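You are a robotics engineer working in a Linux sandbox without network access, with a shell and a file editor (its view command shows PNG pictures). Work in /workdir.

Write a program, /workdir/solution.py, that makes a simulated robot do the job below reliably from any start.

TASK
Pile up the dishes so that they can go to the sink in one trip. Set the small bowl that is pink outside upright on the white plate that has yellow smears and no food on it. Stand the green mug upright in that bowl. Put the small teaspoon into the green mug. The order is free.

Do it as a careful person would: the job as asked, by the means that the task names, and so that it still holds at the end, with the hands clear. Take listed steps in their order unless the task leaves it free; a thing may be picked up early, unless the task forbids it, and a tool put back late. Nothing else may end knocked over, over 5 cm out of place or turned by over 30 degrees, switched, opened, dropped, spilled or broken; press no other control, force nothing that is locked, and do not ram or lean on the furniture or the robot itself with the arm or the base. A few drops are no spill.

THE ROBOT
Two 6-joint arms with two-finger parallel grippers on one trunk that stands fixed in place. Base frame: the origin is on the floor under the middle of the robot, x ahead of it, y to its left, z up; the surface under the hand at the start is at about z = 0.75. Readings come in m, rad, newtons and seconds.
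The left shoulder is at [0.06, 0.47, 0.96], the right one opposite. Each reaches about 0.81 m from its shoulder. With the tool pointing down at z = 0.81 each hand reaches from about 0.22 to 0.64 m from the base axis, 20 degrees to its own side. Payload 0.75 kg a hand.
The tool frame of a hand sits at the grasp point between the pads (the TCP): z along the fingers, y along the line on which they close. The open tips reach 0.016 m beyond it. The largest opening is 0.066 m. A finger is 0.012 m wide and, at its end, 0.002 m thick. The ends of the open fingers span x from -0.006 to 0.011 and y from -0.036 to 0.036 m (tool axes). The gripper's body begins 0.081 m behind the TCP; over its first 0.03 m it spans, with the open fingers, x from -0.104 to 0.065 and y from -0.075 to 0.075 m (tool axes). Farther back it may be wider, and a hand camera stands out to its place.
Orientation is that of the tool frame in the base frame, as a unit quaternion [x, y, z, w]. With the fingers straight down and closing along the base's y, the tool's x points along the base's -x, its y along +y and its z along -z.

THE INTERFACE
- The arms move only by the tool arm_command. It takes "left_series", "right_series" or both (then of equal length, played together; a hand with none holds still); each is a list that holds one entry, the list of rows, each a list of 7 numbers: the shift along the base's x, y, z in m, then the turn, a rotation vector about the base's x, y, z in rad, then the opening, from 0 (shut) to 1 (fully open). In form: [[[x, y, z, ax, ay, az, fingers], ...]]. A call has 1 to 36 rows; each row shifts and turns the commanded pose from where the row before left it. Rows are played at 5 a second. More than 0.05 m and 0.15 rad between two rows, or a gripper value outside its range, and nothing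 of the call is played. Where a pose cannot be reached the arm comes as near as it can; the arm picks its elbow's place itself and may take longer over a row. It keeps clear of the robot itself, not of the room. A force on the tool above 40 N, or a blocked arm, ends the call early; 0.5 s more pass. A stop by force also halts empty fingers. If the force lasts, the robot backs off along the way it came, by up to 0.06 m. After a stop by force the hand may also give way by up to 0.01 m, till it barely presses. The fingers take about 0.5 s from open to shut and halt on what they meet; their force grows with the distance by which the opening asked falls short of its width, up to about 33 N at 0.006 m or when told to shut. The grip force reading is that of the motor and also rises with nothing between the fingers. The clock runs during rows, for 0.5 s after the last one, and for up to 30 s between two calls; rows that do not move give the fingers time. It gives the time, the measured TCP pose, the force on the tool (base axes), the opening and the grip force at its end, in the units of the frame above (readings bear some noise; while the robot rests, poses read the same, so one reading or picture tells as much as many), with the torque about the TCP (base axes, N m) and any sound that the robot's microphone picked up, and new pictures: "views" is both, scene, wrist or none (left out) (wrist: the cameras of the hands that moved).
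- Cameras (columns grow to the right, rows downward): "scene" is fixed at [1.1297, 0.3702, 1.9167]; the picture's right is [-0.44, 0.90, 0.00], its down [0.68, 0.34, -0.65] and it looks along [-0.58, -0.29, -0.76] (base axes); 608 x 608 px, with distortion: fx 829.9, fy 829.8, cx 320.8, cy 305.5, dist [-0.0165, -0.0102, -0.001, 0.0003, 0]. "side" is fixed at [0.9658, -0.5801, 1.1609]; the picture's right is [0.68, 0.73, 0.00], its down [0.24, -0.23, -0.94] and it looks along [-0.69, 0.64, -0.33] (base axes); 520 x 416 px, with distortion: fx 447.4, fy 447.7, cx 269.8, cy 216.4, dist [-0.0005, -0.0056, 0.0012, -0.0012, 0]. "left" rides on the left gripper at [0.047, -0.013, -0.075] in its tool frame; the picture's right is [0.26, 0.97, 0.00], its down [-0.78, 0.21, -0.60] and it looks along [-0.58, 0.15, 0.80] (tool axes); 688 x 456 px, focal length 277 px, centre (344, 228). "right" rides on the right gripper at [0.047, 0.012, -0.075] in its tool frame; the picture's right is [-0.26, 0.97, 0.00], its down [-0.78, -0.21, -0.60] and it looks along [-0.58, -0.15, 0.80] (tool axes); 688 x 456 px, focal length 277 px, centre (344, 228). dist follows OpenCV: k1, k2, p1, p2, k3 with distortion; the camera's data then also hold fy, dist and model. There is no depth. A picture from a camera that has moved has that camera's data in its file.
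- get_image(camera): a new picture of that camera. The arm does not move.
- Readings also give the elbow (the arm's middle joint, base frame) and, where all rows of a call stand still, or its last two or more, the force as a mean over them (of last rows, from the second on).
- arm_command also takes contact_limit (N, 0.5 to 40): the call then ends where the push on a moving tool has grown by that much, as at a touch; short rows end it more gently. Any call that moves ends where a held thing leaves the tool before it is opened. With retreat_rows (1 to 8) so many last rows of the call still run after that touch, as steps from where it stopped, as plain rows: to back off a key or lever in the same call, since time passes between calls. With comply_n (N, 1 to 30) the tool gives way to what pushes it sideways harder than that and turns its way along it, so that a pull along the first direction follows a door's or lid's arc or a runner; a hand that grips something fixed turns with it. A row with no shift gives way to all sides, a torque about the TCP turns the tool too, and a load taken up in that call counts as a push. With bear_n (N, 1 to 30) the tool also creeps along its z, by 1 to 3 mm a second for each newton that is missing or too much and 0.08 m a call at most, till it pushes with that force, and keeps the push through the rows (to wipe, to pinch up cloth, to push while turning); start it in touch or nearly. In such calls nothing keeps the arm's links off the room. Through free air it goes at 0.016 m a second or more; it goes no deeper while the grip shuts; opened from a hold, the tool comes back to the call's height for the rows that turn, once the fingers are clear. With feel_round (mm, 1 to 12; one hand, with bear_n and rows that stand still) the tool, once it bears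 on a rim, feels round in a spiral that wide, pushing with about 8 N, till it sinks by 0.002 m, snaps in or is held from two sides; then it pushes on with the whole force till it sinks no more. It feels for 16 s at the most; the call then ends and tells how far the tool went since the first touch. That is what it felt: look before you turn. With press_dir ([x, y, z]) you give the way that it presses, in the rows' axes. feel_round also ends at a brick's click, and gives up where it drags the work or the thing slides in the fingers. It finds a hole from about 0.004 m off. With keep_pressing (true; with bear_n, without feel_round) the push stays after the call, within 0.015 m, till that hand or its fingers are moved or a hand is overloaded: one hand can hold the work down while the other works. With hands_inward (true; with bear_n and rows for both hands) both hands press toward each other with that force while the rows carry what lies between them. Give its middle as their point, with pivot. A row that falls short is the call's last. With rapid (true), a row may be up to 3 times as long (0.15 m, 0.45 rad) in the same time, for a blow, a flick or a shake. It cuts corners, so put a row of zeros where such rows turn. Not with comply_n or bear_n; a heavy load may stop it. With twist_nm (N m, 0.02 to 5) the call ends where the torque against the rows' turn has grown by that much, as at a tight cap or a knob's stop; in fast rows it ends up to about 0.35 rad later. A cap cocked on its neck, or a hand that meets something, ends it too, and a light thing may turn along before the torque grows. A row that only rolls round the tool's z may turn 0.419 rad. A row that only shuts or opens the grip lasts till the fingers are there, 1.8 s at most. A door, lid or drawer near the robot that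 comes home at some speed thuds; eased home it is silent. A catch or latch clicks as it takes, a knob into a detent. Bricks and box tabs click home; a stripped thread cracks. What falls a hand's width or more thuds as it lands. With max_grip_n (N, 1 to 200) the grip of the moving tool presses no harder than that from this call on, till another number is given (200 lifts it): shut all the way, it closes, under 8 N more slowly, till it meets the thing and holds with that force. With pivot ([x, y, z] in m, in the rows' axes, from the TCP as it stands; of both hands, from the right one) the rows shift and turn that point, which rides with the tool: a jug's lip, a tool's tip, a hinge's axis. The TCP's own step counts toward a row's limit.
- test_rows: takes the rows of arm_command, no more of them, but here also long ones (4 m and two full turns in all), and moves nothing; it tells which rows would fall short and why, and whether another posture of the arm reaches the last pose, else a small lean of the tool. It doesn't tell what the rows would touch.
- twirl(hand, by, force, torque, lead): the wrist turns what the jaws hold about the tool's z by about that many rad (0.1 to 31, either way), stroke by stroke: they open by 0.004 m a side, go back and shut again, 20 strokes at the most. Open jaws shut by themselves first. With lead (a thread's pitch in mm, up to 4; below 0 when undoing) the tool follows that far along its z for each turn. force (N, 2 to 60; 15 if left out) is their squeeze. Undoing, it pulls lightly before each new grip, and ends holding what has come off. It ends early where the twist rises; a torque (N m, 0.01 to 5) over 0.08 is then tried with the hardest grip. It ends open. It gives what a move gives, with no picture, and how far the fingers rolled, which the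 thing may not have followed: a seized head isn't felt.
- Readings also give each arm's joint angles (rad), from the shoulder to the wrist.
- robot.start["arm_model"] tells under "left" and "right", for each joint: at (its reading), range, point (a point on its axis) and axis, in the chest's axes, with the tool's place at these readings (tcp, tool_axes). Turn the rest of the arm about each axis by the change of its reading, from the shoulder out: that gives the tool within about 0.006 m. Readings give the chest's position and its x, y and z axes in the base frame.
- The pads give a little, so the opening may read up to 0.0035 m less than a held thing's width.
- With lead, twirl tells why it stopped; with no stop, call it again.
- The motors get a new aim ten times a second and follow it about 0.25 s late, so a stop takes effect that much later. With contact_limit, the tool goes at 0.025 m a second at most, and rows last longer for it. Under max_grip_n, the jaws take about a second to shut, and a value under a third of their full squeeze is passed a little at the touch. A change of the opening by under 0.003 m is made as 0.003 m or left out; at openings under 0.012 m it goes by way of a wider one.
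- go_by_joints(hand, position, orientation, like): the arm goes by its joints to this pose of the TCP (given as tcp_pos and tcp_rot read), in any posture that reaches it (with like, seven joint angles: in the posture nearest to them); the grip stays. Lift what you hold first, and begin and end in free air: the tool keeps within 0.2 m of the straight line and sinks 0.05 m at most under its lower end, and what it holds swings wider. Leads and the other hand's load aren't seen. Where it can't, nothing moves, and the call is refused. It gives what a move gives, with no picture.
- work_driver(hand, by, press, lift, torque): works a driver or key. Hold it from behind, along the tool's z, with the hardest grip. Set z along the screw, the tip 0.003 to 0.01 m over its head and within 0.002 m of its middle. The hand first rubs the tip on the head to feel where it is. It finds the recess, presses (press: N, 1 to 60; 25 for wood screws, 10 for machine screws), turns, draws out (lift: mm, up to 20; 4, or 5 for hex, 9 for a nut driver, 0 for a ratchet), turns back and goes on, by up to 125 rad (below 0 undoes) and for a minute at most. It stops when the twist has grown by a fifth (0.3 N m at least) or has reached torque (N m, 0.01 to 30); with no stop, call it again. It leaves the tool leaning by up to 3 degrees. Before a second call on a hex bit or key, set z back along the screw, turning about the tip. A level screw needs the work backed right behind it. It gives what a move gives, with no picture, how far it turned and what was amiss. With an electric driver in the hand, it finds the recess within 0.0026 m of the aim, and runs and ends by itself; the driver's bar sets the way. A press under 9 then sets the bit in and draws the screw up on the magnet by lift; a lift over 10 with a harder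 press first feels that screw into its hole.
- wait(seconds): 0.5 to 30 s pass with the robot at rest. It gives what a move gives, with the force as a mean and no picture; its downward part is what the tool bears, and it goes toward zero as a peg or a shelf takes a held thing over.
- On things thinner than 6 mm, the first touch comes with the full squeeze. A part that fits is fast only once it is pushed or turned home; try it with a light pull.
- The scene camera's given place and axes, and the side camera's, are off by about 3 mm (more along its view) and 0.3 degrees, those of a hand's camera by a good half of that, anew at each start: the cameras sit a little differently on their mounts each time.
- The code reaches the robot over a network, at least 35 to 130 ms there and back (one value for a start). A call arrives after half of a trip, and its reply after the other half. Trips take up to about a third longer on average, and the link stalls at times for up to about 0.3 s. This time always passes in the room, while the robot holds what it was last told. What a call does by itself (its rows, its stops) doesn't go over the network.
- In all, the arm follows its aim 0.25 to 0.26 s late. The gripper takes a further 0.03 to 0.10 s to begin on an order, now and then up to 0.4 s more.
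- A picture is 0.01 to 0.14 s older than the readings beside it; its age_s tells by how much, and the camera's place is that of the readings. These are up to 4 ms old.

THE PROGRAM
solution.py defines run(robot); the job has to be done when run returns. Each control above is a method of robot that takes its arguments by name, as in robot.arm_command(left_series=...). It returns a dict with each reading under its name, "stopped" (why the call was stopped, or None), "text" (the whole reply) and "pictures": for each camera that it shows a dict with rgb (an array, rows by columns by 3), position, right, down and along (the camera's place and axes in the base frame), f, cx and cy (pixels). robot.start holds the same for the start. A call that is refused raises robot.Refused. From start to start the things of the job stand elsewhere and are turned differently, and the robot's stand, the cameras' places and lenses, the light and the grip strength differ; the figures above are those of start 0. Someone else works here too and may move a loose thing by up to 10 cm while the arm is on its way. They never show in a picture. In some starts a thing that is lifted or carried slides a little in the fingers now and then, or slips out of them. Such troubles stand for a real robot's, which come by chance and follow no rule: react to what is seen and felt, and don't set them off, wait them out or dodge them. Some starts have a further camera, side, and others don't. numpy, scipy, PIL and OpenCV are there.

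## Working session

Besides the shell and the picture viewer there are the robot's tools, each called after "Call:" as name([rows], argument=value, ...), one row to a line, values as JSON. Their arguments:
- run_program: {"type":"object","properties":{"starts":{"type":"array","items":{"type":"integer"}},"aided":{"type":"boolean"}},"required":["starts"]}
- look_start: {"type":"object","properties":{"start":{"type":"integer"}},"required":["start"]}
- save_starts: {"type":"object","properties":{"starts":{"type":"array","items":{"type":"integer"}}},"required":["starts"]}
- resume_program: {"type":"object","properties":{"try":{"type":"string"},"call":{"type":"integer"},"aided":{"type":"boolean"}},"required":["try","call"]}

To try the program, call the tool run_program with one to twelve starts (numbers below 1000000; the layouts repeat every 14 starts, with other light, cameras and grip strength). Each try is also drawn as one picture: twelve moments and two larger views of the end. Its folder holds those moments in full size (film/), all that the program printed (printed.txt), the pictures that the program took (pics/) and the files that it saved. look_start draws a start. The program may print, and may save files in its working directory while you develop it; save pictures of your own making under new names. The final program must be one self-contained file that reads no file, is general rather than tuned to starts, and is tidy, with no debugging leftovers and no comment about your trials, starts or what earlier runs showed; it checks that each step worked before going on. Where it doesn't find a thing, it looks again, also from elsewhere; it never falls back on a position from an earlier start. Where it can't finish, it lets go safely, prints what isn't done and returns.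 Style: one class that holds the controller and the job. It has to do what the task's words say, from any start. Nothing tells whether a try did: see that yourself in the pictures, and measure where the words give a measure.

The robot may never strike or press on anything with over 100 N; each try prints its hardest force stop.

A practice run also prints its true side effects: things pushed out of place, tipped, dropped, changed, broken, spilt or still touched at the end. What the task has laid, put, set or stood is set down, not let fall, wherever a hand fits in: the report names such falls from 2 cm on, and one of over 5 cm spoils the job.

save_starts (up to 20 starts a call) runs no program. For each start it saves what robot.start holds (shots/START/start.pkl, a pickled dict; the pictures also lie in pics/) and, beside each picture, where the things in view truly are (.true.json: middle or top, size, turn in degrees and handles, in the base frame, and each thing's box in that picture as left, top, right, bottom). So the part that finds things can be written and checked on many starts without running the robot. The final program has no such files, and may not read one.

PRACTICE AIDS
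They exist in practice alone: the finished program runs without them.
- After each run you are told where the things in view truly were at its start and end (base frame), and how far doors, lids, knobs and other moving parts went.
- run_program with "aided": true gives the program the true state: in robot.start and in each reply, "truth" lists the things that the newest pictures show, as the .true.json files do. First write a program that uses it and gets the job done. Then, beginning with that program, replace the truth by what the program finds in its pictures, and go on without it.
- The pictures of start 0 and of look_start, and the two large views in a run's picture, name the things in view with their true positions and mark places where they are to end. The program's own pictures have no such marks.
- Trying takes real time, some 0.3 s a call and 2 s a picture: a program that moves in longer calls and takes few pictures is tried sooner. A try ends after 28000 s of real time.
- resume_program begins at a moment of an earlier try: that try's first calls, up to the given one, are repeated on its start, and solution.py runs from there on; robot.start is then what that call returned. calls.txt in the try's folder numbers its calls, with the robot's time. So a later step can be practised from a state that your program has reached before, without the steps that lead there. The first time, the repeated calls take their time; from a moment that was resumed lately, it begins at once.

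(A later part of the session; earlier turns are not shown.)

```bash
cd /workdir && cat runs/067_start283/calls.txt | cut -c1-220 | sed -n 30,120p; ls runs/067_start283 runs/067_start283/pics | head -80
```

```text
30 41.4 s arm_command
31 42.5 s arm_command
32 43.5 s arm_command
33 44.6 s arm_command
34 46.6 s arm_command
35 48.9 s arm_command
36 55.3 s arm_command
37 55.5 s get_image
38 60.9 s arm_command
39 61.0 s get_image
40 61.2 s get_image
41 63.3 s arm_command
42 63.4 s get_image
43 63.6 s get_image
44 65.2 s arm_command
45 67.5 s arm_command
46 67.6 s get_image
47 67.8 s get_image
48 70.3 s arm_command
49 72.0 s arm_command
50 73.2 s arm_command
51 73.3 s get_image
52 73.5 s get_image
53 78.5 s arm_command
54 83.0 s arm_command
55 83.1 s get_image
56 83.2 s get_image
57 89.6 s arm_command
58 89.9 s get_image
59 90.0 s get_image
60 91.5 s arm_command
61 92.6 s arm_command
62 93.6 s arm_command
63 96.8 s arm_command
64 100.7 s arm_command
65 104.5 s arm_command
66 106.8 s arm_command
67 108.5 s arm_command
68 110.4 s arm_command
69 112.0 s arm_command
70 113.7 s arm_command
71 114.5 s arm_command
72 116.4 s arm_command
73 117.4 s arm_command
74 119.1 s arm_command
75 120.2 s arm_command
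76 121.8 s arm_command
77 128.4 s arm_command
78 135.4 s arm_command
79 136.4 s arm_command
80 138.1 s arm_command
81 139.1 s arm_command
82 140.8 s arm_command
83 141.8 s arm_command
84 143.5 s arm_command
85 144.6 s arm_command
86 146.2 s arm_command
87 147.2 s arm_command
88 148.9 s arm_command
89 149.8 s arm_command
90 149.9 s get_image
91 159.2 s arm_command
92 164.8 s arm_command
93 165.0 s get_image
94 167.2 s arm_command
95 167.3 s get_image
96 169.3 s arm_command
97 169.4 s get_image
98 171.6 s arm_command
99 171.7 s get_image
100 173.3 s arm_command
101 174.4 s arm_command
102 175.4 s arm_command
103 176.4 s arm_command
104 177.5 s arm_command
105 178.6 s arm_command
106 179.6 s arm_command
107 180.4 s arm_command
108 180.6 s get_image
109 182.7 s arm_command
110 184.3 s arm_command
111 184.4 s get_image
112 184.6 s get_image
113 190.8 s arm_command
114 191.0 s get_image
115 191.2 s get_image
116 192.7 s arm_command
117 193.8 s arm_command
118 193.9 s get_image
119 194.1 s get_image
120 196.1 s arm_command
runs/067_start283:
calls.txt
film
film.png
pics
printed.txt
solution.py

runs/067_start283/pics:
000_left.json
000_left.png
000_right.json
000_right.png
000_scene.json
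000_scene.png
000_side.json
000_side.png
004_left.json
004_left.png
005_right.json
005_right.png
006_scene.json
006_scene.png
009_scene.json
009_scene.png
010_left.json
010_left.png
012_scene.json
012_scene.png
013_left.json
013_left.png
016_scene.json
016_scene.png
017_left.json
017_left.png
020_scene.json
020_scene.png
021_left.json
021_left.png
025_scene.json
025_scene.png
026_left.json
026_left.png
028_scene.json
028_scene.png
029_left.json
029_left.png
031_scene.json
031_scene.png
032_left.json
032_left.png
042_scene.json
042_scene.png
045_scene.json
045_scene.png
046_left.json
046_left.png
048_scene.json
048_scene.png
049_left.json
049_left.png
052_scene.json
052_scene.png
053_left.json
053_left.png
058_scene.json
058_scene.png
059_left.json
059_left.png
063_scene.json
063_scene.png
064_left.json
064_left.png
067_scene.json
067_scene.png
068_left.json
068_left.png
106_scene.json
106_scene.png
110_right.json
```

View /workdir/runs/067_start283/film.png

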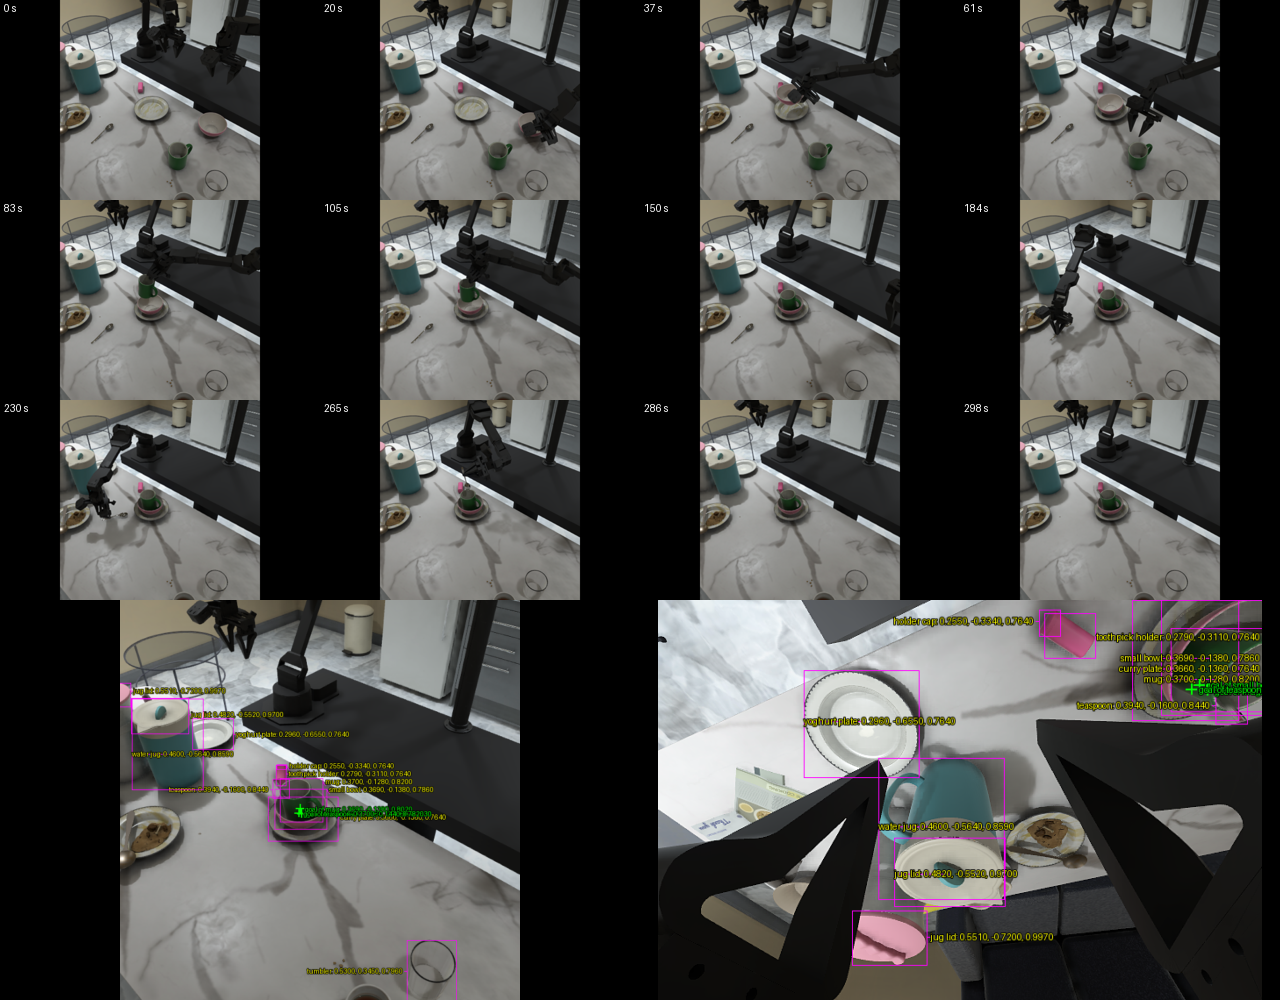

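```bash
cd /workdir && sed -n 985,1420p solution.py
```

```text
# ------------------------------------------------------------------- the job

class DishPiler:
    """Sees the dishes, moves the arms and does the job.

    A step that does not go as expected raises RuntimeError; the hand then lets
    go safely and the job goes on from a fresh look at the table.
    """

    def __init__(self, robot):
        self.robot = robot
        self.joints, self.gap = {}, {}
        self.take_readings(robot.start)
        self.sliding = {hand: np.zeros(6) for hand in HANDS}
        self.beyond = {hand: lead(self.joints[hand], self.sliding[hand]) for hand in HANDS}
        self.opening = {hand: 1.0 for hand in HANDS}
        # Where each tool truly is beside its reading, how sure that is, and in which posture it was found.
        self.error = {hand: np.r_[-0.006 * UP, 0.0, 0.0, 0.0] for hand in HANDS}
        self.doubt = {hand: np.diag(np.square([0.008] * 3 + [0.04] * 3)) for hand in HANDS}
        self.checked_at = dict(self.joints)
        self.checks = {hand: [(self.joints[hand], self.error[hand], self.doubt[hand])] for hand in HANDS}
        self.casts = {}
        self.things = {}
        self.backdrop, self.clutter, self.jugs = None, OWN_BODY, None
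        self.handle_votes = np.zeros((2, 72))
        self.held, self.tried, self.way_out = None, [], UP
        self.spoon_put = False
        self.spoon_found, self.false_spoons = None, []
        self.vain_searches, self.reseatings = 0, 0

    # ---- motion

    def take_readings(self, reply):
        """Note the six joints that move, in the axes of `forward`, and the fingers' gap."""
        for hand, side in zip(HANDS, (-1, 1)):
            angles = np.delete(reply[hand + '_joint angles'], 2)
            self.joints[hand] = angles * (side, 1, 1, side, 1, side)
            self.gap[hand] = reply[hand + '_finger_gap']

    def tool(self, hand):
        """Where the tool truly is."""
        return nudged(forward(hand, self.joints[hand]), self.error[hand])

    def solve(self, hand, tools):
        """The joint angles at which the tool truly is at these poses."""
        return inverse(hand, nudged(tools, -self.error[hand]))

    def send(self, hand, moves, openings=None):
        """Play rows. False if they were cut short by a force."""
        rows = np.c_[moves, np.full(len(moves), self.opening[hand]) if openings is None else openings]
        for part in np.array_split(rows, (len(rows) + 35) // 36):
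            reply = self.robot.arm_command(**{hand + '_series': [part.tolist()]})
            self.take_readings(reply)
            if reply['stopped']:
                self.beyond[hand] = np.zeros(6)
                if 'force' in reply['stopped']:
                    return False
                raise RuntimeError(f'the {hand} arm was stopped: {reply["stopped"]}')
        return True

    def set_gap(self, hand, gap, sink=0.0):
        """Open or shut the fingers gently, while the tool sinks by the given depth."""
        self.opening[hand] = gap / FULL_GAP
        for depth in (sink, sink / 2, 0.0):
            moves = np.outer((0.5, 0.5, 0.0, 0.0, 0.0), np.r_[-depth * UP, 0.0, 0.0, 0.0])
            openings = np.linspace(min(self.gap[hand] / FULL_GAP, 1.0), self.opening[hand], 5)[[1, 2, 3, 4, 4]]
            if self.send(hand, moves, openings):
                return
        raise RuntimeError(f'the {hand} fingers are held up')

    def follow(self, hand, path, speed):
        """Go along a joint path, with the aim ahead of the joints by their sag and friction."""
        path = np.vstack([self.joints[hand], path])
        heavy = self.held and self.held.name in ROUND and stretch(path[0]) > 0 and path[:, 1].min() < path[0, 1] - 0.005
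        legs = stair(hand, path) if heavy else [path]
        for _ in range(6):
            path = np.concatenate([paced(hand, leg, speed) for leg in legs])
            sliding = [self.sliding[hand]]
            for step in np.diff(path, axis=0):
                sliding.append(np.clip(sliding[-1] + step / 0.002, -1, 1))
            beyond = np.vstack([self.beyond[hand], lead(path, np.array(sliding))[1:]])
            self.sliding[hand], self.beyond[hand] = sliding[-1], beyond[-1]
            aims = forward(hand, path + beyond)
            moves = np.c_[np.diff(aims[:, :3, 3], axis=0), turn_between(aims[:-1], aims[1:])]
            pieces = np.maximum(np.linalg.norm(moves[:, :3], axis=1) / 0.048,
                                np.linalg.norm(moves[:, 3:], axis=1) / 0.145).astype(int) + 1
            if self.send(hand, np.repeat(moves / pieces[:, None], pieces, axis=0)):
                return
            # Only in a stretched arm can such a force be mere friction.
            if self.joints[hand][2] > STRETCHED_ELBOW:
                break
            reached = np.linalg.norm(path[:-1] - self.joints[hand], axis=1).argmin()
            legs = stair(hand, np.vstack([self.joints[hand], path[reached + 1:]]))
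        raise RuntimeError(f'the {hand} arm is held up')

    def settle(self, hand, goal, tolerance=0.003):
        """Make up for what the soft joints have fallen short of a goal."""
        tolerance += 0.003 * stretch(self.joints[hand])
        for _ in range(3):
            tool = self.tool(hand)
            if max(np.linalg.norm((goal - tool)[:3, 3]), 0.12 * angle_between(tool, goal)) < tolerance:
                return
            errors = self.solve(hand, goal) - self.joints[hand]
            self.follow(hand, self.joints[hand] + errors * (np.abs(errors) > 0.002), 0.015)

    def smooth(self, path):
        """Whether a joint path keeps within the arm's limits and has no jump."""
        return strain(path).max() < MOST_STRAIN and np.abs(np.diff(path, axis=0)).max() < 0.6

    def glide(self, hand, goal, speed=0.015, tolerance=0.003):
        """Move the tool along a straight line."""
        path = self.solve(hand, straight(self.tool(hand), goal))
        if not self.smooth(path):
            raise RuntimeError(f'the {hand} arm cannot go straight there')
        self.follow(hand, path, speed)
        self.settle(hand, goal, tolerance)

    def travel(self, hand, goal):
        """Swing to a posture, raised by the shoulder over all that stands on the table."""
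        path = np.linspace(self.joints[hand], goal, 40)
        points = np.r_[BODY, FINGERS]
        obstacles = np.r_[self.obstacles()[1:], TABLE_TOP]
        if self.held:
            points = np.r_[points, placed(self.held.pose, underside(self.held.name))]
        else:
            obstacles[-1, 3] += 0.1
        tools = forward(hand, path)
        far = (np.linalg.norm(tools[:, :3, 3] - tools[[0, -1], None, :3, 3], axis=-1).max(1) > 0.05).any()
        lifted = path.copy()
        for _ in range(4 * far):
            tools = nudged(forward(hand, lifted), self.error[hand])
            rises = ramped(rise_over(placed(tools, points), obstacles, 0.04), tools[:, :3, 3])
            lifted[:, 1] -= rises / np.maximum(np.linalg.norm((tools[:, :3, 3] - SHOULDER[hand])[:, :2], axis=1), 0.3)
        self.follow(hand, np.vstack([lifted, goal]), 0.02 if self.held else 0.04)

    def swing(self, hand, goal):
        """Travel to a tool pose, going by the check of the hand that was made in the most similar posture."""
        joints = self.solve(hand, goal)
        checks = self.checks[hand][1:] or self.checks[hand]
        nearest = min(checks, key=lambda check: np.linalg.norm((check[0] - joints) * (1, 1, 1, 1, 1, 0.2)))
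        self.checked_at[hand], self.error[hand], self.doubt[hand] = nearest
        joints = self.solve(hand, goal)
        if strain(joints) > MOST_STRAIN:
            raise RuntimeError(f'the {hand} arm does not reach that far')
        self.travel(hand, joints)

    def park(self, hand):
        if np.abs(self.joints[hand] - PARKED).max() > 0.1:
            self.travel(hand, PARKED)

    def land(self, hand, expected, beyond):
        """Lower the tool in short steps till it is borne, or is `beyond` the height at which it should be.
        The push that builds up is taken off again. Gives how far above that height the tool ends."""
        heights = [self.tool(hand)[2, 3]]
        while heights[-1] > expected - beyond:
            self.follow(hand, self.solve(hand, shifted(self.tool(hand), -0.004 * UP)), 0.01)
            heights.append(self.tool(hand)[2, 3])
            steps = 2 if heights[-1] < expected + 0.007 else 4
            if len(heights) > steps and (sunk := heights[-1 - steps] - heights[-1]) < 0.0015 * steps:
                self.send(hand, np.r_[(0.004 * steps - sunk) * UP, 0.0, 0.0, 0.0][None])
                break
        return heights[-1] - expected

    # ---- seeing

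    def snap(self, camera):
        picture = self.robot.get_image(camera=camera)['pictures'][camera]
        view = make_view(picture, self.casts.get(camera), camera in HANDS)
        self.casts[camera] = view.cast
        if camera in HANDS:
            view.mount = np.linalg.inv(forward(camera, self.joints[camera])) @ view.camera
            view.camera = self.tool(camera) @ view.mount
        return view

    def standing(self):
        """The round things that are not in the hand, uppermost first."""
        return {name: self.things[name] for name in ('mug', 'bowl', 'plate')
                if name in self.things and not (self.held and self.held.name == name)}

    def stacked(self, name):
        """Whether a thing is on or in its support at all."""
        support = self.standing().get(SUPPORT.get(name))
        if support is None or name not in self.things:
            return False
        return apart(self.things[name], middle_of(SUPPORT[name], support)) < ON_TOP

    def seated(self, name):
        """Whether this is the mug and it stands in the bowl, where it can rock."""
        return name == 'mug' and self.stacked(name) and not toppled(name, self.things[name])

    def uncovered(self, view, name):
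        """A view without what stands or is held in front of a round thing."""
        order = ['mug', 'bowl', 'plate']
        if self.seated(name):
            view = within_bowl(view, self.things['bowl'])
        if self.held and self.held.name in order:
            order.insert(0, order.pop(order.index(self.held.name)))
        return behind(view, {other: self.things[other] for other in order[:order.index(name)] if other in self.things})

    def freedom(self, name, spread):
        """Spreads of a standing thing's pose; a mug in the bowl may lean."""
        if lies_flat(self.things[name]):
            return np.array([spread, spread, 1e-5, 1e-5, 1e-5, 0.05])
        if toppled(name, self.things[name]):
            return np.array([0.004, 0.004, 0.004, 0.08, 0.08, 0.08])
        if self.seated(name):
            return np.array([0.002, 0.002, 0.001, 0.04, 0.04, 1e-5])
        return np.array([spread, spread, 1e-5, 1e-5, 1e-5, 1e-5])

    def relocate(self, view, name, area, least):
        """Search an area for a round thing and note its place; False if it does not show there."""
        view = self.uncovered(view, name)
        found = [frame for frame, score in find_round(view, name, area) if score > least]
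        if name == 'plate':
            # The bowl hides the smears once it is on the plate.
            bowl = self.standing().get('bowl')
            found = [frame for frame in found
                     if bowl is not None and apart(frame, bowl) < ON_TOP or smeared(view, frame)]
        if not found:
            return False
        known = self.things.get(name, found[0])
        self.things[name] = found[0] @ pose(rotation=about('z', yaw_of(known) - yaw_of(found[0])))
        if name == 'mug' and apart(known, found[0]) > (0.08 if self.stacked(name) else 0.01):
            self.handle_votes[:] = 0.0
        return True

    def seated_mug(self, *views):
        """How the mug leans in the bowl, where it can only rock about its middle,
        and whether the views clearly favour that over the pose noted so far."""
        noted = self.things['mug']
        seat = pose(self.things['bowl'][:3, 3] + ROUND['bowl'].floor * UP, about('z', yaw_of(noted))) @ MUG_SEAT
        views = [self.uncovered(view, 'mug') for view in views]
        # Leaning away from its handle, the mug sinks and its foot slides toward the bowl's middle.
        ways = np.array([np.r_[0.017 * seat[:3, 0] - 0.025 * UP, -seat[:3, 1]], np.r_[0.0, 0.0, 0.0, seat[:3, 0]]])
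        prior = np.diag(np.square([0.002, 0.002, 0.001, 1e-5, 1e-5, 1e-5])) + 0.2 ** 2 * ways.T @ ways
        found = rocked(views, 'mug', seat, prior)
        scores = joint_evidence(views, 'mug', np.stack([found, noted]), 4)
        return found, scores[0] > max(scores[1] + 0.1, 0.45)

    def rest_on_support(self, view, name):
        """Slide a thing along the line of sight to the height of what it stands on, and fit it there."""
        if self.seated(name):
            self.things[name] = self.seated_mug(view)[0]
            return
        frame, height = self.things[name], TABLE + ROUND['plate'].floor * self.stacked(name)
        sight = view.camera[:3, 3] - frame[:3, 3]
        frame = shifted(frame, sight * (height - frame[2, 3]) / sight[2])
        self.things[name] = refined(self.uncovered(view, name), name, frame, self.freedom(name, 0.01))[0]

    def note_toppled(self, view, name):
        """Note a dish as leaning or lying if a view bears that out far better than its noted pose."""
        noted = merit(self.uncovered(view, name), name, self.things[name]) if name in self.things else 0.0
        if noted > 0.85:
            return
        for frame, score in find_toppled(view if name == 'mug' else self.uncovered(view, name), name):
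            propped = clearance(placed(frame, underside(name)) - UP, self.obstacles(name, 'spoon')) < 0
            if toppled(name, frame) and (lies_flat(frame) or propped) and score > max(noted + 0.3, 0.8):
                self.things[name] = frame
                self.handle_votes *= name != 'mug'
                return

    def refit_leaning(self, scene, wrist):
        """Fit the dishes that may lean to both views. How high a toppled one lies shows only in the two together."""
        for name, frame in self.standing().items():
            if self.seated(name):
                found, favoured = self.seated_mug(scene, wrist)
                self.things[name] = found if favoured else frame
            elif toppled(name, frame) and not lies_flat(frame):
                depth = np.r_[0.015 * unit(scene.camera[:3, 3] - frame[:3, 3]), 0.0, 0.0, 0.0]
                prior = np.diag(np.square([0.003] * 3 + [0.15] * 3)) + np.outer(depth, depth)
                self.things[name] = rocked([self.uncovered(view, name) for view in (scene, wrist)], name, frame, prior)

    def note_handle(self, view):
        """Turn the mug's frame toward where the views so far show its handle.
        The handle sits nearer to the opening, and so it also tells the ends of a toppled mug apart."""
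        ends = self.things['mug'] @ np.stack([np.eye(4), MUG_FLIP])
        votes = self.handle_votes + [handle_evidence(view, end) for end in ends]
        scores = smoothed(votes)
        if lies_flat(ends[0]):
            # The mug has rolled till its handle touches the table.
            scores -= 8 * np.abs((ends[:, None] @ pose(rotation=about('z', circle(72))))[..., 2, 0] + 0.44)
        end, best = divmod(scores[:1 + toppled('mug', ends[0])].argmax(), 72)
        self.handle_votes = np.stack([np.roll(votes[end], -best), np.roll(votes[1 - end], best)])
        self.things['mug'] = ends[end] @ pose(rotation=about('z', circle(72)[best]))

    def note_spoon(self, view, area, least=0.5):
        """Note the most spoon-like thing in an area that has not turned out to be something else."""
        for frame, score in find_spoons(behind(view, self.standing(), 4), area):
            fresh = all(np.abs(frame - false).max() > 0.15 or apart(frame, false) > 0.01 for false in self.false_spoons)
            if score > least and fresh:
                self.things['spoon'] = self.spoon_found = frame
                return True
        return False

    def survey(self):
        """Find everything on the table with both arms out of the way."""
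        for hand in HANDS:
            self.park(hand)
        if self.jugs is None:
            # The scene picture may end short of the tall things that stand right before the arms.
            self.jugs = np.concatenate([find_jugs(self.snap(hand)) for hand in HANDS])
        view = self.snap('scene')
        for name in ('mug', 'bowl', 'plate'):
            known = self.things.get(name)
            if known is not None and self.relocate(view, name, around(known, 0.04), 0.15):
                continue
            if not self.relocate(view, name, WORK_AREA, 0.2):
                self.things.pop(name, None)
        for name in reversed(self.standing()):
            self.rest_on_support(view, name)
        for name in ('mug', 'bowl'):
            self.note_toppled(view, name)
        if 'mug' in self.things:
            self.note_handle(view)

        clutter, free = find_clutter(behind(view, self.standing(), 4))
        self.backdrop, self.clutter = view, np.r_[OWN_BODY, self.jugs, clutter]
        known = self.things.pop('spoon', None)
        if not self.note_spoon(free, SPOON_AREA) and known is not None and not self.spoon_put:
            self.note_spoon(free, around(known, 0.07), 0.2)

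    def track_moved(self, scene):
        """Find anew the standing things that the scene picture does not show in their places."""
        for name, frame in self.standing().items():
            if self.seated(name) or toppled(name, frame) or shows(self.uncovered(scene, name), name, frame):
                continue
            if self.relocate(scene, name, around(frame, 0.13), 0.3):
                self.rest_on_support(scene, name)

    def slide_in_hand(self, wrist):
        """How the held dish has shifted in the fingers, as the hand's camera shows it, and the prior for that."""
        held = self.held
        upward = forward(held.hand, self.joints[held.hand])[2, :3]
        sinking = np.r_[-upward * (1, 0, 1) * SLIDE[held.name], 0.0, 0.0, 0.0]
        prior = np.diag(np.square([0.003, 0.002, 0.003, 0.08, 0.08, 0.05])) + np.outer(sinking, sinking)

        def score(slides, slack):
            return evidence(wrist, held.name, nudged(np.eye(4), slides) @ held.pose, slack, wrist.mount)

        return searched(score, np.zeros(6), prior), prior

    def grown_doubt(self, hand):
        """The covariance of the hand's error, which grows with the way gone since the last check."""
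        moved = np.abs(self.joints[hand] - self.checked_at[hand]).max()
        shift, twist = min(0.001 + 0.006 * moved, 0.006), min(0.01 + 0.03 * moved, 0.035)
        return self.doubt[hand] + np.diag(np.square([shift] * 3 + [twist] * 3))

    def sightings(self, views, names):
        """Which of these round things show at their noted poses in which of the views."""
        candidates = [(name, self.uncovered(view, name)) for view in views for name in names]
        return [(name, view) for name, view in candidates if shows(view, name, self.things[name], slack=4)]

    def look(self, hand):
        """Fit the hand's true pose, what it holds and what stands around to the scene picture
        and the hand's own. Gives both views and the names of the round things that they bear out."""
        scene, wrist = self.snap('scene'), self.snap(hand)
        read, error, doubt = forward(hand, self.joints[hand]), self.error[hand], self.grown_doubt(hand)
        held = self.held if self.held and self.held.name in ROUND else None

        # First roughly, one unknown after the other.
        background = wrist
        if held:
            slide, in_hand = self.slide_in_hand(wrist)
            self.things[held.name] = nudged(read, error) @ nudged(np.eye(4), slide) @ held.pose
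            background = behind(wrist, {held.name: self.things[held.name]}, 4)
        self.track_moved(scene)
        standing = self.standing()

        def agreement(errors, slack):
            cameras = nudged(read, errors) @ wrist.mount
            return sum(evidence(background, name, np.broadcast_to(frame, cameras.shape), slack, cameras)
                       for name, frame in standing.items())

        rough = searched(agreement, error, doubt)
        wrist.camera = background.camera = nudged(read, rough) @ wrist.mount
        self.refit_leaning(scene, background)
        standing = self.standing()
        if held:
            self.things[held.name] = nudged(read, rough) @ nudged(np.eye(4), slide) @ held.pose
        names = list(standing) + ([held.name] if held else [])
        seen = self.sightings((scene, wrist), names)

        # Then all together: six unknowns each for the hand, the standing things and the slide.
        def state(x):
            tool = nudged(read, error + x[:6])
            frames = {name: nudged(frame, change)
                      for (name, frame), change in zip(standing.items(), x[6:].reshape(-1, 6))}
            if held:
                frames[held.name] = tool @ nudged(np.eye(4), x[-6:]) @ held.pose
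            return frames, tool @ wrist.mount

        def drawn(x):
            frames, camera = state(x)
            return [(view, name, frames[name], camera if view.on_hand else view.camera) for name, view in seen]

        if seen:
            priors = [doubt] + [np.diag(self.freedom(name, 0.003) ** 2) for name in standing]
            information = np.linalg.inv(block_diag(*priors, *([in_hand] if held else [])))
            x = np.r_[rough - error, np.zeros(6 * len(standing)), slide if held else []]
            x, covariance = fit_outlines(drawn, x, information, (5, 4, 3, 2, 2))
            frames, wrist.camera = state(x)
            self.things.update(frames)
            if held:
                held.pose = nudged(np.eye(4), x[-6:]) @ held.pose
            # The hand's fit counts only if what ties the hand to the room still shows after it.
            ties = {name for name, view in self.sightings((scene, wrist), names) if view.on_hand == (name in standing)}
            check = self.joints[hand], error + x[:6], covariance[:6, :6]
            if ties:
                self.checked_at[hand], self.error[hand], self.doubt[hand] = check
            if ties & set(standing):
                self.checks[hand].append(check)

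        wrist.camera = self.tool(hand) @ wrist.mount
        seen = self.sightings((scene, wrist), names)
        for name, view in seen:
            if name == 'mug' and name in standing:
                self.note_handle(view)
        return SimpleNamespace(scene=scene, wrist=wrist, names={name for name, _ in seen})

    # ---- planning

    def obstacles(self, *leave_out):
        """All that stands around as cylinders, without what is held or named."""
        leave_out += (self.held.name,) if self.held else ()
        return np.concatenate([self.clutter] + [cylinders(name, frame) for name, frame in self.things.items()
                                                if name not in leave_out])

    def turn_costs(self, name, frames):
        """What speaks against the way a thing is turned in its support. The spoon should lean away from
        the mug's handle, so as not to rock the mug, and across the scene picture, so that a swing shows."""
        costs = SIDE_ON_WEIGHT[name] * np.clip(1 - side_on(self.backdrop, frames) / 0.8, 0, 1) ** 2
        if name == 'spoon':
            costs += np.interp(unit(frames[:, :3, 0] * (1, 1, 0)) @ self.things['mug'][:3, 0], (0.15, 0.75), (1.5, 0.0))
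        return costs * (frames[:, 2, 3] > TABLE + 0.018)
```

```bash
cd /workdir && sed -n 1420,1875p solution.py
```

```text
    def hold_costs(self, hand, name, frames, holds, most=1.0):
        """What it costs to hold a thing at each of these poses in each of these ways; inf where it can't be."""
        tools = frames[:, None] @ holds
        hanging = hangs(name, frames)[:, None]
        rise = 0.033 + HEADROOM[name] + 0.1 * hanging + 0.025 * (name == 'mug') * (frames[:, 2:3, 3] > TABLE + 0.015)
        stages = np.stack([tools, standing_off(tools, way_out(name, frames)[:, None]),
                           shifted(tools, rise[..., None] * UP)])
        joints = self.solve(hand, stages)
        strains = strain(joints).max(0)
        usable = (strains < most) & (np.ptp(joints, axis=0).max(-1) < 1.0)
        if name == 'spoon':
            usable &= ~hanging | (placed(holds, 0.016 * UP[None])[:, 0, 0] < -0.008)
        else:
            on_table = ((frames[:, 2, 3] < TABLE + 0.003) | lies_flat(frames))[:, None]
            usable &= (joints[0, ..., 2] > LIFTING_ELBOW / most) | on_table
            usable &= placed(tools, FINGERS[:4])[..., 2].min(-1) > TABLE + 0.018
        costs = np.full(usable.shape, np.inf)
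        tools = tools[usable]
        fingers = self.obstacles(name, 'plate') if name == 'bowl' else self.obstacles(name)
        room = np.minimum(clearance(placed(tools, BODY), np.r_[self.obstacles(name), TABLE_TOP]),
                          clearance(placed(tools, FINGERS), fingers) + (0.025 if hanging.any() else 0.008))
        risk = 3 * np.clip((0.04 - room) / 0.028, 0, 1) ** 2 + 1.5 * unseen(self.backdrop, placed(tools, BODY)).max(-1)
        effort = 1.5 * strains ** 2 + 5 * stretch(joints).max(0) ** 2 + self.turn_costs(name, frames)[:, None]
        costs[usable] = np.where(room > 0.012, effort[usable] + risk, np.inf)
        return costs, joints[0]

    def route(self, hand, name, hold, start, goal):
        """The joint path on which a thing is righted and carried to above its goal, or None.
        It stays low wherever it need not pass over another thing."""
        swing = turn_between(start, goal)[2]
        share = np.linspace(0, 1, 30)
        way = start[:3, 3] + share[:, None] * (goal[:3, 3] - start[:3, 3])
        way[1:-1, 2] = way[:, 2].min()
        points = np.r_[underside(name), placed(hold, BODY)]
        obstacles = np.r_[self.obstacles(name) + (0.0, 0.0, 0.0, HEADROOM[name] - 0.022), TABLE_TOP]
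        for angle in (swing, swing - 2 * np.pi * np.sign(swing)):
            turns = about('z', angle * (share - 1) + yaw_of(goal))
            leans = turn(np.outer(1 - share, turn_between(np.eye(3), turns[0].T @ start[:3, :3])))
            frames = pose(way, turns @ leans)
            heights = way[:, 2] + rise_over(placed(frames, points), obstacles, 0.022)
            frames[:, 2, 3] = ramped(heights, way[:, :2])
            path = self.solve(hand, frames @ hold)
            if self.smooth(path):
                return path
        return None

    def repeats(self, hand, tools):
        """How often this hand has already tried grasps like these."""
        return sum(np.exp(-(apart(tools, tried) / 0.04) ** 2 - (angle_between(tools, tried) / 0.5) ** 2)
                   for which, tried in self.tried if which == hand)

    def cheapest(self, way, name, goals, onward):
        """The cheapest hand, grasp and goal with which a thing can be carried; `onward` is each goal's own cost."""
        takes, holds, risks = grasps(name)
        options = []
        for hand in HANDS:
            first, start = self.hold_costs(hand, name, self.things[name][None], takes)
            first = first[0] + risks * (1.0 if way == 'direct' else 0.5) + self.repeats(hand, self.things[name] @ takes)
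            usable = np.argsort(first)[:min(np.isfinite(first).sum(), 40000 // len(goals))]
            second, end = self.hold_costs(hand, name, goals, holds[usable])
            total = first[usable] + second + onward[:, None] + 0.08 * np.square(end - start[:, usable])[..., 3:].sum(-1)
            for goal, hold in zip(*np.unravel_index(np.argsort(total, axis=None)[:60], total.shape)):
                options.append(SimpleNamespace(way=way, cost=total[goal, hold], hand=hand, goal=goals[goal],
                                               take=takes[usable[hold]], hold=holds[usable[hold]]))
        best = SimpleNamespace(cost=np.inf)
        for option in sorted(options, key=lambda option: option.cost):
            if option.cost >= best.cost:
                break
            if not hangs(name, option.goal):
                gripped = self.things[name] @ option.take @ np.linalg.inv(option.hold)
                if (path := self.route(option.hand, name, option.hold, gripped, option.goal)) is None:
                    continue
                option.cost += 10 * (stretch(path).max() ** 2 - stretch(path[[0, -1]]).max() ** 2)
            best = min(best, option, key=lambda option: option.cost)
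        return best

    def free_spots(self, name):
        """Poses on the table amid the dishes at which a thing can be left for another grasp, and what each costs."""
        frame, obstacles = self.things[name], self.obstacles(name)
        spots = on_level(((0.32, 0.6), (-0.3, 0.26)), 0.05)
        room = clearance(spots[:, None, :3, 3] - UP, obstacles)
        spots = spots[room >= min(0.095, room.max())]
        turns = circle(12 if name == 'spoon' or toppled(name, frame) else 4)
        spots = (spots[:, None] @ pose(rotation=about('z', turns))).reshape(-1, 4, 4)
        ways = np.linspace(frame[:3, 3], spots[:, :3, 3], 12, axis=1)
        over_others = np.clip(1 - clearance(ways - UP, obstacles) / 0.05, 0, 2)
        return spots, 3.0 * apart(spots, frame) + over_others + 0.1 * marks_under(self.backdrop, name, frame, spots)

    def onward_costs(self, name, spots, goals):
        """What it would cost to bring a thing from each of these spots to its support."""
        takes, holds, risks = grasps(name)
        costs = np.full(len(spots), np.inf)
        for hand in HANDS:
            last = self.hold_costs(hand, name, goals, holds)[0].min(0) + risks
            usable = np.argsort(last)[:max(40, 4000 // len(spots))]
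            costs = np.minimum(costs, (self.hold_costs(hand, name, spots, takes[usable])[0] + last[usable]).min(1))
        return costs

    def cheapest_push(self, goals):
        """The hand and tool path with which the lying mug is best pushed round to where it is easier to take."""
        frame, others = self.things['mug'], self.obstacles('mug')
        tips, moves = pushes(frame)
        mugs = moves @ frame
        onward = np.minimum(self.onward_costs('mug', mugs[:, -1], goals), 14 + 4 * mugs[:, -1, 0, 2])
        onward += 30 * np.maximum(middle_of('mug', mugs[:, -1])[:, 0, 3] - 0.54, 0.0)
        swept = clearance(placed(mugs, underside('mug')) - UP, others)
        onward[swept.min(1) < np.minimum(swept[:, 0] - 0.002, 0.015)] = np.inf
        side, lean, spin = grid(circle(12), (0.1, 0.35, 0.6, 0.85), circle(4)).T
        turns = about('z', side) @ about('y', np.pi + lean) @ about('z', spin)
        tools = pose(tips[..., :3, 3], turns[:, None, None]) @ pose(-0.016 * UP)
        body = placed(tools, BODY)
        room = np.min([clearance(body, np.r_[others, TABLE_TOP]), clearance(placed(tools, FINGERS), others) + 0.008,
                       clearance(placed(np.linalg.inv(moves), body), cylinders('mug', frame))], (0, -1))
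        # The fingers must not lean over the mug, or they would press on it.
        clear = (room > 0.015) & ((tools[..., :2, 2] * unit(mugs[..., :2, 0])).sum(-1).min(-1) > -0.3)
        options = []
        for hand in HANDS:
            joints = self.solve(hand, np.concatenate([shifted(tools[:, :, :1], 0.075 * UP), tools], 2))
            strains = strain(joints).max(-1)
            usable = clear & (strains < 1) & (np.abs(np.diff(joints, axis=2)).max((-2, -1)) < 0.5)
            costs = np.where(usable, 1.5 * strains ** 2 + 5 * stretch(joints).max(-1) ** 2 + onward, np.inf)
            best = np.unravel_index(costs.argmin(), costs.shape)
            options.append(SimpleNamespace(way='push', cost=8.0 + costs[best], hand=hand, tools=tools[best]))
        return min(options, key=lambda option: option.cost)

    def plan(self, name, aside=False):
        """Which hand takes a thing how, and where it goes: directly to its support, or first to a free spot."""
        goals = resting_poses(name, self.things[SUPPORT[name]])
        options = [self.cheapest('direct', name, goals, np.full(len(goals), np.inf if aside else 0.0))]
        if options[0].cost > 4.0:
            spots, costs = self.free_spots(name)
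            options.append(self.cheapest('relay', name, spots, 3.0 + costs + self.onward_costs(name, spots, goals)))
        if name == 'mug' and lies_flat(self.things[name]):
            options.append(self.cheapest_push(goals))
        best = min(options, key=lambda option: option.cost)
        if best.cost == np.inf:
            self.false_spoons += [self.spoon_found] * (name == 'spoon')
            raise RuntimeError(f'no hand can bring the {name} to the {SUPPORT[name]}')
        return best

    # ---- handling

    def approach(self, name, aside):
        """Bring open fingers just above a thing, following the thing if it has been moved."""
        for _ in range(4):
            plan, planned = self.plan(name, aside), self.things[name]
            hand = plan.hand
            self.park(HANDS[hand == 'left'])
            if plan.way == 'push':
                return plan
            if name == 'spoon' and plan.way == 'direct':
                # Shut fingers will hide the mug, so the hand is checked against it now.
                self.opening[hand] = 1.0
                tool = shifted(plan.goal @ plan.hold, 0.13 * UP)
                camera_up = tool @ pose(rotation=about('z', np.pi * (tool[2, 0] < 0)))
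                self.swing(hand, camera_up if strain(self.solve(hand, camera_up)) < 1.2 else tool)
                self.look(hand)
            skew = angle_between(plan.hold, plan.take)
            self.opening[hand] = max(OPEN_GAP[name], 0.03 / np.cos(skew)) / FULL_GAP
            self.way_out = way_out(name, planned)
            self.swing(hand, shifted(standing_off(planned @ plan.take, self.way_out), 0.015 * UP))
            for _ in range(4):
                self.sight(hand, name)
                if apart(self.things[name], planned) > 0.03 or angle_between(self.things[name], planned) > 0.3:
                    break
                above, tool = raised(self.things[name] @ plan.take, HOVER[name], self.way_out), self.tool(hand)
                if np.linalg.norm((above - tool)[:3, 3]) < 0.012 and angle_between(above, tool) < 0.1:
                    return plan
                self.glide(hand, above, tolerance=0.005)
        raise RuntimeError(f'the {name} does not stay in its place')

    def sight(self, hand, name, height_known=False):
        """Make sure of a thing's place, as the hand's own camera sees it."""
        if name == 'spoon':
            view = behind(self.snap(hand), self.standing(), 4)
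            spreads = (0.014, 0.012, 0.002 if height_known else 0.006, 0.06, 0.05, 0.07)
            spoon = fitted_spoon(view, levelled(self.things[name]), spreads)
            if spoon is not None:
                self.things[name] = spoon
                return
            self.false_spoons.append(self.spoon_found)
        elif name in self.look(hand).names:
            return
        raise RuntimeError(f'the {name} is not where it was')

    def reach(self, name, plan):
        """Bring the open fingers round a thing. For the spoon they feel for the table."""
        hand = plan.hand
        for _ in range(3):
            grasp = self.things[name] @ plan.take
            self.glide(hand, raised(grasp, 0.018 if name == 'spoon' else 0.04, self.way_out), tolerance=0.004)
            if name == 'spoon':
                self.land(hand, grasp[2, 3], 0.02)
                lowest = placed(self.tool(hand), TIPS * (1, self.gap[hand], 1))[:, 2].min()
                self.error[hand] = self.error[hand] + np.r_[(TABLE - lowest) * UP, 0.0, 0.0, 0.0]
            else:
                self.glide(hand, grasp, 0.01)
            self.sight(hand, name, height_known=True)
            tool = self.tool(hand)
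            miss = (self.things[name] @ plan.take - tool)[:3, 3]
            if np.linalg.norm(miss) < 0.012 and abs(miss @ tool[:3, 1]) < 0.007:
                return
            self.glide(hand, raised(tool, HOVER[name], self.way_out), tolerance=0.02)
            if np.linalg.norm(miss) > 0.04:
                break
        raise RuntimeError(f'the fingers do not get round the {name}')

    def push(self, plan):
        """Swing the lying mug round with shut fingers."""
        hand, planned = plan.hand, self.things['mug']
        self.way_out, self.opening[hand] = UP, 0.5
        self.swing(hand, shifted(plan.tools[0], 0.075 * UP))
        self.sight(hand, 'mug')
        if apart(self.things['mug'], planned) > 0.015 or angle_between(self.things['mug'], planned) > 0.3:
            raise RuntimeError('the mug does not lie as it seemed to')
        tools = shifted(plan.tools, (self.things['mug'] - planned)[:3, 3])
        self.set_gap(hand, 0.0)
        self.glide(hand, tools[0])
        self.follow(hand, self.solve(hand, tools[[*range(len(tools)), -2, -3]]), 0.01)
        self.glide(hand, shifted(self.tool(hand), 0.075 * UP), tolerance=0.02)

    def pick(self, name, plan):
        """Shut the fingers on a thing, lift it a little and see that it has come along."""
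        hand = plan.hand
        # For the flat spoon the fingertips have to stay on the table as they shut.
        self.set_gap(hand, 0.0, (name == 'spoon') * (0.003 + abs(self.tool(hand)[2, 1]) * self.gap[hand] / 2))
        if not HOLDING_GAP < self.gap[hand] < WIDEST_HOLD[name]:
            raise RuntimeError(f'the fingers did not shut on the {name} as they should')
        # The pads centre and align the thing; within their plane it stays as it lay.
        tool = self.tool(hand)
        off = np.linalg.inv(tool) @ self.things[name] @ plan.take
        off = nudged(np.eye(4), np.r_[off[:3, 3], turn_between(np.eye(4), off)] * (1, 0, 1, 0, 1, 0))
        origin = self.things[name] @ plan.take @ np.linalg.inv(plan.hold)
        if name in ROUND and self.joints[hand][2] < LIFTING_ELBOW and not self.stacked(name):
            # A dish that is too far out to be lifted is first slid nearer.
            inward = 0.04 * unit((SHOULDER[hand] - tool[:3, 3]) * (1, 1, 0))
            self.glide(hand, shifted(tool, inward), 0.03, 0.02)
            origin = shifted(origin, inward)
        taken = off @ np.linalg.inv(plan.hold)
        self.held = SimpleNamespace(hand=hand, name=name, pose=taken, taken=taken, overlap=overlap(name, plan.hold),
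                                    origin=plan.goal if toppled(name, origin) else origin)
        self.glide(hand, shifted(self.tool(hand), 0.025 * UP), 0.01, 0.01)
        self.check_hold()

    def check_hold(self):
        """Look at the held thing, which may have slid in the fingers."""
        held = self.held
        if self.gap[held.hand] < HOLDING_GAP:
            raise RuntimeError(f'the {held.name} has slipped out of the fingers')
        seen = self.look(held.hand)
        tool = self.tool(held.hand)
        frame = tool @ held.pose
        if held.name == 'mug':
            held.pose = np.linalg.inv(tool) @ turned_to_handle(seen.scene, frame)
        elif hangs(held.name, frame) and clearance(placed(frame, SPOON[-1:]), self.obstacles()) > 0.005:
            if (swung := swung_spoon(seen.scene, self.backdrop, tool, tool @ held.taken, frame)) is not None:
                held.pose = np.linalg.inv(tool) @ swung
        self.things[held.name] = tool @ held.pose
        return seen

    def held_badly(self):
        """Whether a dish has slid down to the fingertips."""
        held = self.held
        return held.name in ROUND and overlap(held.name, np.linalg.inv(held.pose)) < min(held.overlap - 0.008, 0.014)

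    def carry(self, goals, height):
        """Bring the held thing to a height above the best of these poses, and give that pose's index."""
        hand, name, hold = self.held.hand, self.held.name, np.linalg.inv(self.held.pose)
        costs, joints = self.hold_costs(hand, name, goals, hold[None], 1.15)
        costs = costs[:, 0] + 0.3 * np.square(joints[:, 0] - self.joints[hand])[:, 3:].sum(1)
        for best in [index for index in np.argsort(costs) if costs[index] < np.inf]:
            above = shifted(goals[best], height * UP)
            if hangs(name, above) or hangs(name, self.things[name]):
                self.swing(hand, above @ hold)
            elif (path := self.route(hand, name, hold, self.things[name], above)) is not None:
                self.follow(hand, path, 0.02)
            else:
                continue
            self.settle(hand, above @ hold)
            return best
        raise RuntimeError(f'the {name} cannot be carried to its place')

    def deliver(self, spot=None):
        """Carry the held thing to its support, or else to a spot on the table, and set it down."""
        hand, name = self.held.hand, self.held.name
        support = SUPPORT[name] if spot is None else None

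        def goals():
            return resting_poses(name, self.things[support]) if support else spot[None]

        hover = ROUND[support].height - ROUND[support].floor + HEADROOM[name] + 0.003 if support else 0.025
        best = self.carry(goals(), hover + 0.04 * (support == 'mug'))
        for _ in range(4):
            seen = self.check_hold()
            if support and support not in seen.names:
                raise RuntimeError(f'the {support} is not where it was')
            goal = goals()[best]
            if apart(self.things[name], goal) > 0.02 or angle_between(self.things[name], goal) > 0.25:
                best = self.carry(goals(), hover)
            elif apart(self.things[name], goal) > 0.006 or self.things[name][2, 3] > goal[2, 3] + hover + 0.02:
                self.glide(hand, shifted(goal, hover * UP) @ np.linalg.inv(self.held.pose))
            else:
                break
        else:
            raise RuntimeError(f'the {name} does not come to rest above its place')
        self.glide(hand, shifted(goal, 0.022 * UP) @ np.linalg.inv(self.held.pose), 0.012)
        self.check_hold()
        if apart(goals()[best], goal) > 0.015:
            raise RuntimeError(f'the {support} has moved')
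        goal = goals()[best] @ np.linalg.inv(self.held.pose)
        self.glide(hand, shifted(goal, 0.01 * UP), 0.008)
        # A push through the spoon would rock the mug, so the spoon is let go just short of the floor.
        if self.land(hand, goal[2, 3] + 0.007 * (support == 'mug'), 0.0) > 0.015:
            raise RuntimeError(f'the {name} does not go down into its place')
        self.let_go(hand)
        self.spoon_put |= support == 'mug'

    def let_go(self, hand):
        """Open the fingers just enough and draw them up and away."""
        if self.held:
            self.things[self.held.name] = self.tool(hand) @ self.held.pose
            self.way_out = way_out(self.held.name, self.things[self.held.name])
        self.held = None
        self.set_gap(hand, min(max(self.gap[hand] + 0.023, 0.03), FULL_GAP))
        self.glide(hand, raised(self.tool(hand), 0.05, self.way_out), 0.012, 0.02)

    def put_back(self, hand):
        """Set the held thing down where it was taken."""
        self.glide(hand, shifted(self.tool(hand), 0.03 * UP), tolerance=0.02)
        self.check_hold()
        self.deliver(self.held.origin)

    def put_down(self, hand):
        """Set the held thing down on whatever is below it."""
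        tool = self.tool(hand)
        self.land(hand, tool[2, 3] + TABLE - placed(tool @ self.held.pose, underside(self.held.name))[:, 2].min(), 0.0)
        self.let_go(hand)

    def back_off(self):
        """After a trouble: put what is still held back, or else straight down, and draw the hand away."""
        for hand in HANDS:
            if np.abs(self.joints[hand] - PARKED).max() < 0.1:
                continue
            for remedy in (self.put_back, self.put_back, self.put_down, self.put_down, self.let_go):
                with suppress(RuntimeError, self.robot.Refused):
                    self.send(hand, np.zeros((2, 6)))
                    (remedy if self.held and self.gap[hand] > HOLDING_GAP else self.let_go)(hand)
                    break

    # ---- the steps

    def vantage(self, target, distance):
        """Look down on a point with the camera of whichever hand gets there best."""
        yaw, tilt, short = grid(circle(24), np.radians([10, 20, 30, 40, 50]), (0.0, 0.18, 0.36)).T
        cameras = target + distance * (UP + short[:, None] * heading(yaw))
        tools = pose(cameras, about('z', yaw) @ about('y', np.pi + tilt)) @ pose(-CAMERA)
        room = clearance(placed(tools, np.r_[BODY, FINGERS]), self.obstacles())
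        joints = {hand: self.solve(hand, tools) for hand in HANDS}
        costs = {hand: strain(angles) + 0.3 * stretch(angles) + (tilt - 0.45 - short) ** 2 + short + 9 * (room < 0.04)
                 for hand, angles in joints.items()}
        hand = min(HANDS, key=lambda hand: costs[hand].min())
        if costs[hand].min() > 1.3:
            return None
        self.park(HANDS[hand == 'left'])
        self.opening[hand] = 1.0
        self.swing(hand, tools[costs[hand].argmin()])
        return self.look(hand)

    def search(self, name):
        """Look for a thing from above, with the hands' cameras."""
        for target in on_level(((0.33, 0.6), (-0.3, 0.31)), 0.2):
            seen, area = self.vantage(target[:3, 3], 0.32), around(target, 0.22)
            if seen and name == 'spoon' and self.note_spoon(seen.wrist, area):
                return
            if seen and name in ROUND and self.relocate(seen.wrist, name, area, 0.3):
                self.rest_on_support(seen.wrist, name)
                return
        self.false_spoons = []
        self.vain_searches += 1
        raise RuntimeError(f'the {name} was not found')

    def sits(self, name):
        """Whether the bowl or the mug stands upright amid its support."""
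        return (self.stacked(name) and apart(self.things[name], self.things[SUPPORT[name]]) < 0.022
                and tilt_of(self.things[name]) < 7.5 + 2 * self.reseatings)

    def peer_into_mug(self):
        """Whether the spoon shows in the mug from any of a few places above it."""
        for distance, aside in ((0.16, 0.0), (0.15, 0.025), (0.15, -0.025)):
            seen = self.vantage(self.things['mug'][:3, 3] + (0.0, aside, ROUND['mug'].height), distance)
            if seen and (spoon := spoon_in_mug(seen.wrist, self.things['mug'])) is not None:
                self.things['spoon'] = spoon
                return True
        return False

    def undone(self):
        """The things that are not in their places yet, in the order in which they are to be moved."""
        self.survey()
        for name in ('plate', 'bowl', 'mug'):
            if name not in self.things:
                self.search(name)
        left = [name for name in ('bowl', 'mug') if not self.sits(name)]
        if 'bowl' not in left and self.stacked('mug') and (self.spoon_put or 'spoon' not in self.things):
            self.spoon_put = self.peer_into_mug()
        return left + ['spoon'] * bool(left or not self.spoon_put)

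    def move(self, name):
        """Bring a thing to its place, or a step nearer to it."""
        aside = name == 'bowl' and (self.stacked('mug') or toppled('mug', self.things['mug']))
        if aside:
            name = 'mug'
        if name not in self.things:
            self.search(name)
        if toppled(name, self.things[name]) or name == 'mug' and self.handle_votes[0, 0] < 0.1:
            self.vantage(middle_of(name, self.things[name])[:3, 3], 0.25)
        reseating = name == 'mug' and self.stacked(name)
        self.reseatings += reseating
        plan = self.approach(name, aside)
        if plan.way == 'push':
            self.push(plan)
            return
        if reseating and self.spoon_put:
            self.things.pop('spoon', None)
        self.tried.append((plan.hand, self.things[name] @ plan.take))
        self.reach(name, plan)
        self.pick(name, plan)
        if self.held_badly() and self.held.origin[2, 3] < TABLE + 0.01:
            self.deliver(self.held.origin)
        else:
            self.deliver(plan.goal if plan.way == 'relay' else None)

    def run(self):
        """Look, move the first thing that is not in its place, and so on till the pile is seen to be whole."""
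        left = list(SUPPORT)
        for moves_left in range(MOST_MOVES, -1, -1):
            try:
                left = self.undone()
                if not left or not moves_left:
                    break
                self.move(left[0])
            except (RuntimeError, self.robot.Refused) as trouble:
                print('Trouble:', trouble)
                self.back_off()
                if self.vain_searches == 2:
                    break
        for hand in HANDS:
            with suppress(RuntimeError, self.robot.Refused):
                self.park(hand)
        for name in left:
            where = 'on' if name == 'bowl' else 'in'
            print(f'Not done: the {name} was not seen in its place {where} the {SUPPORT[name]}.')


def run(robot):
    DishPiler(robot).run()
```

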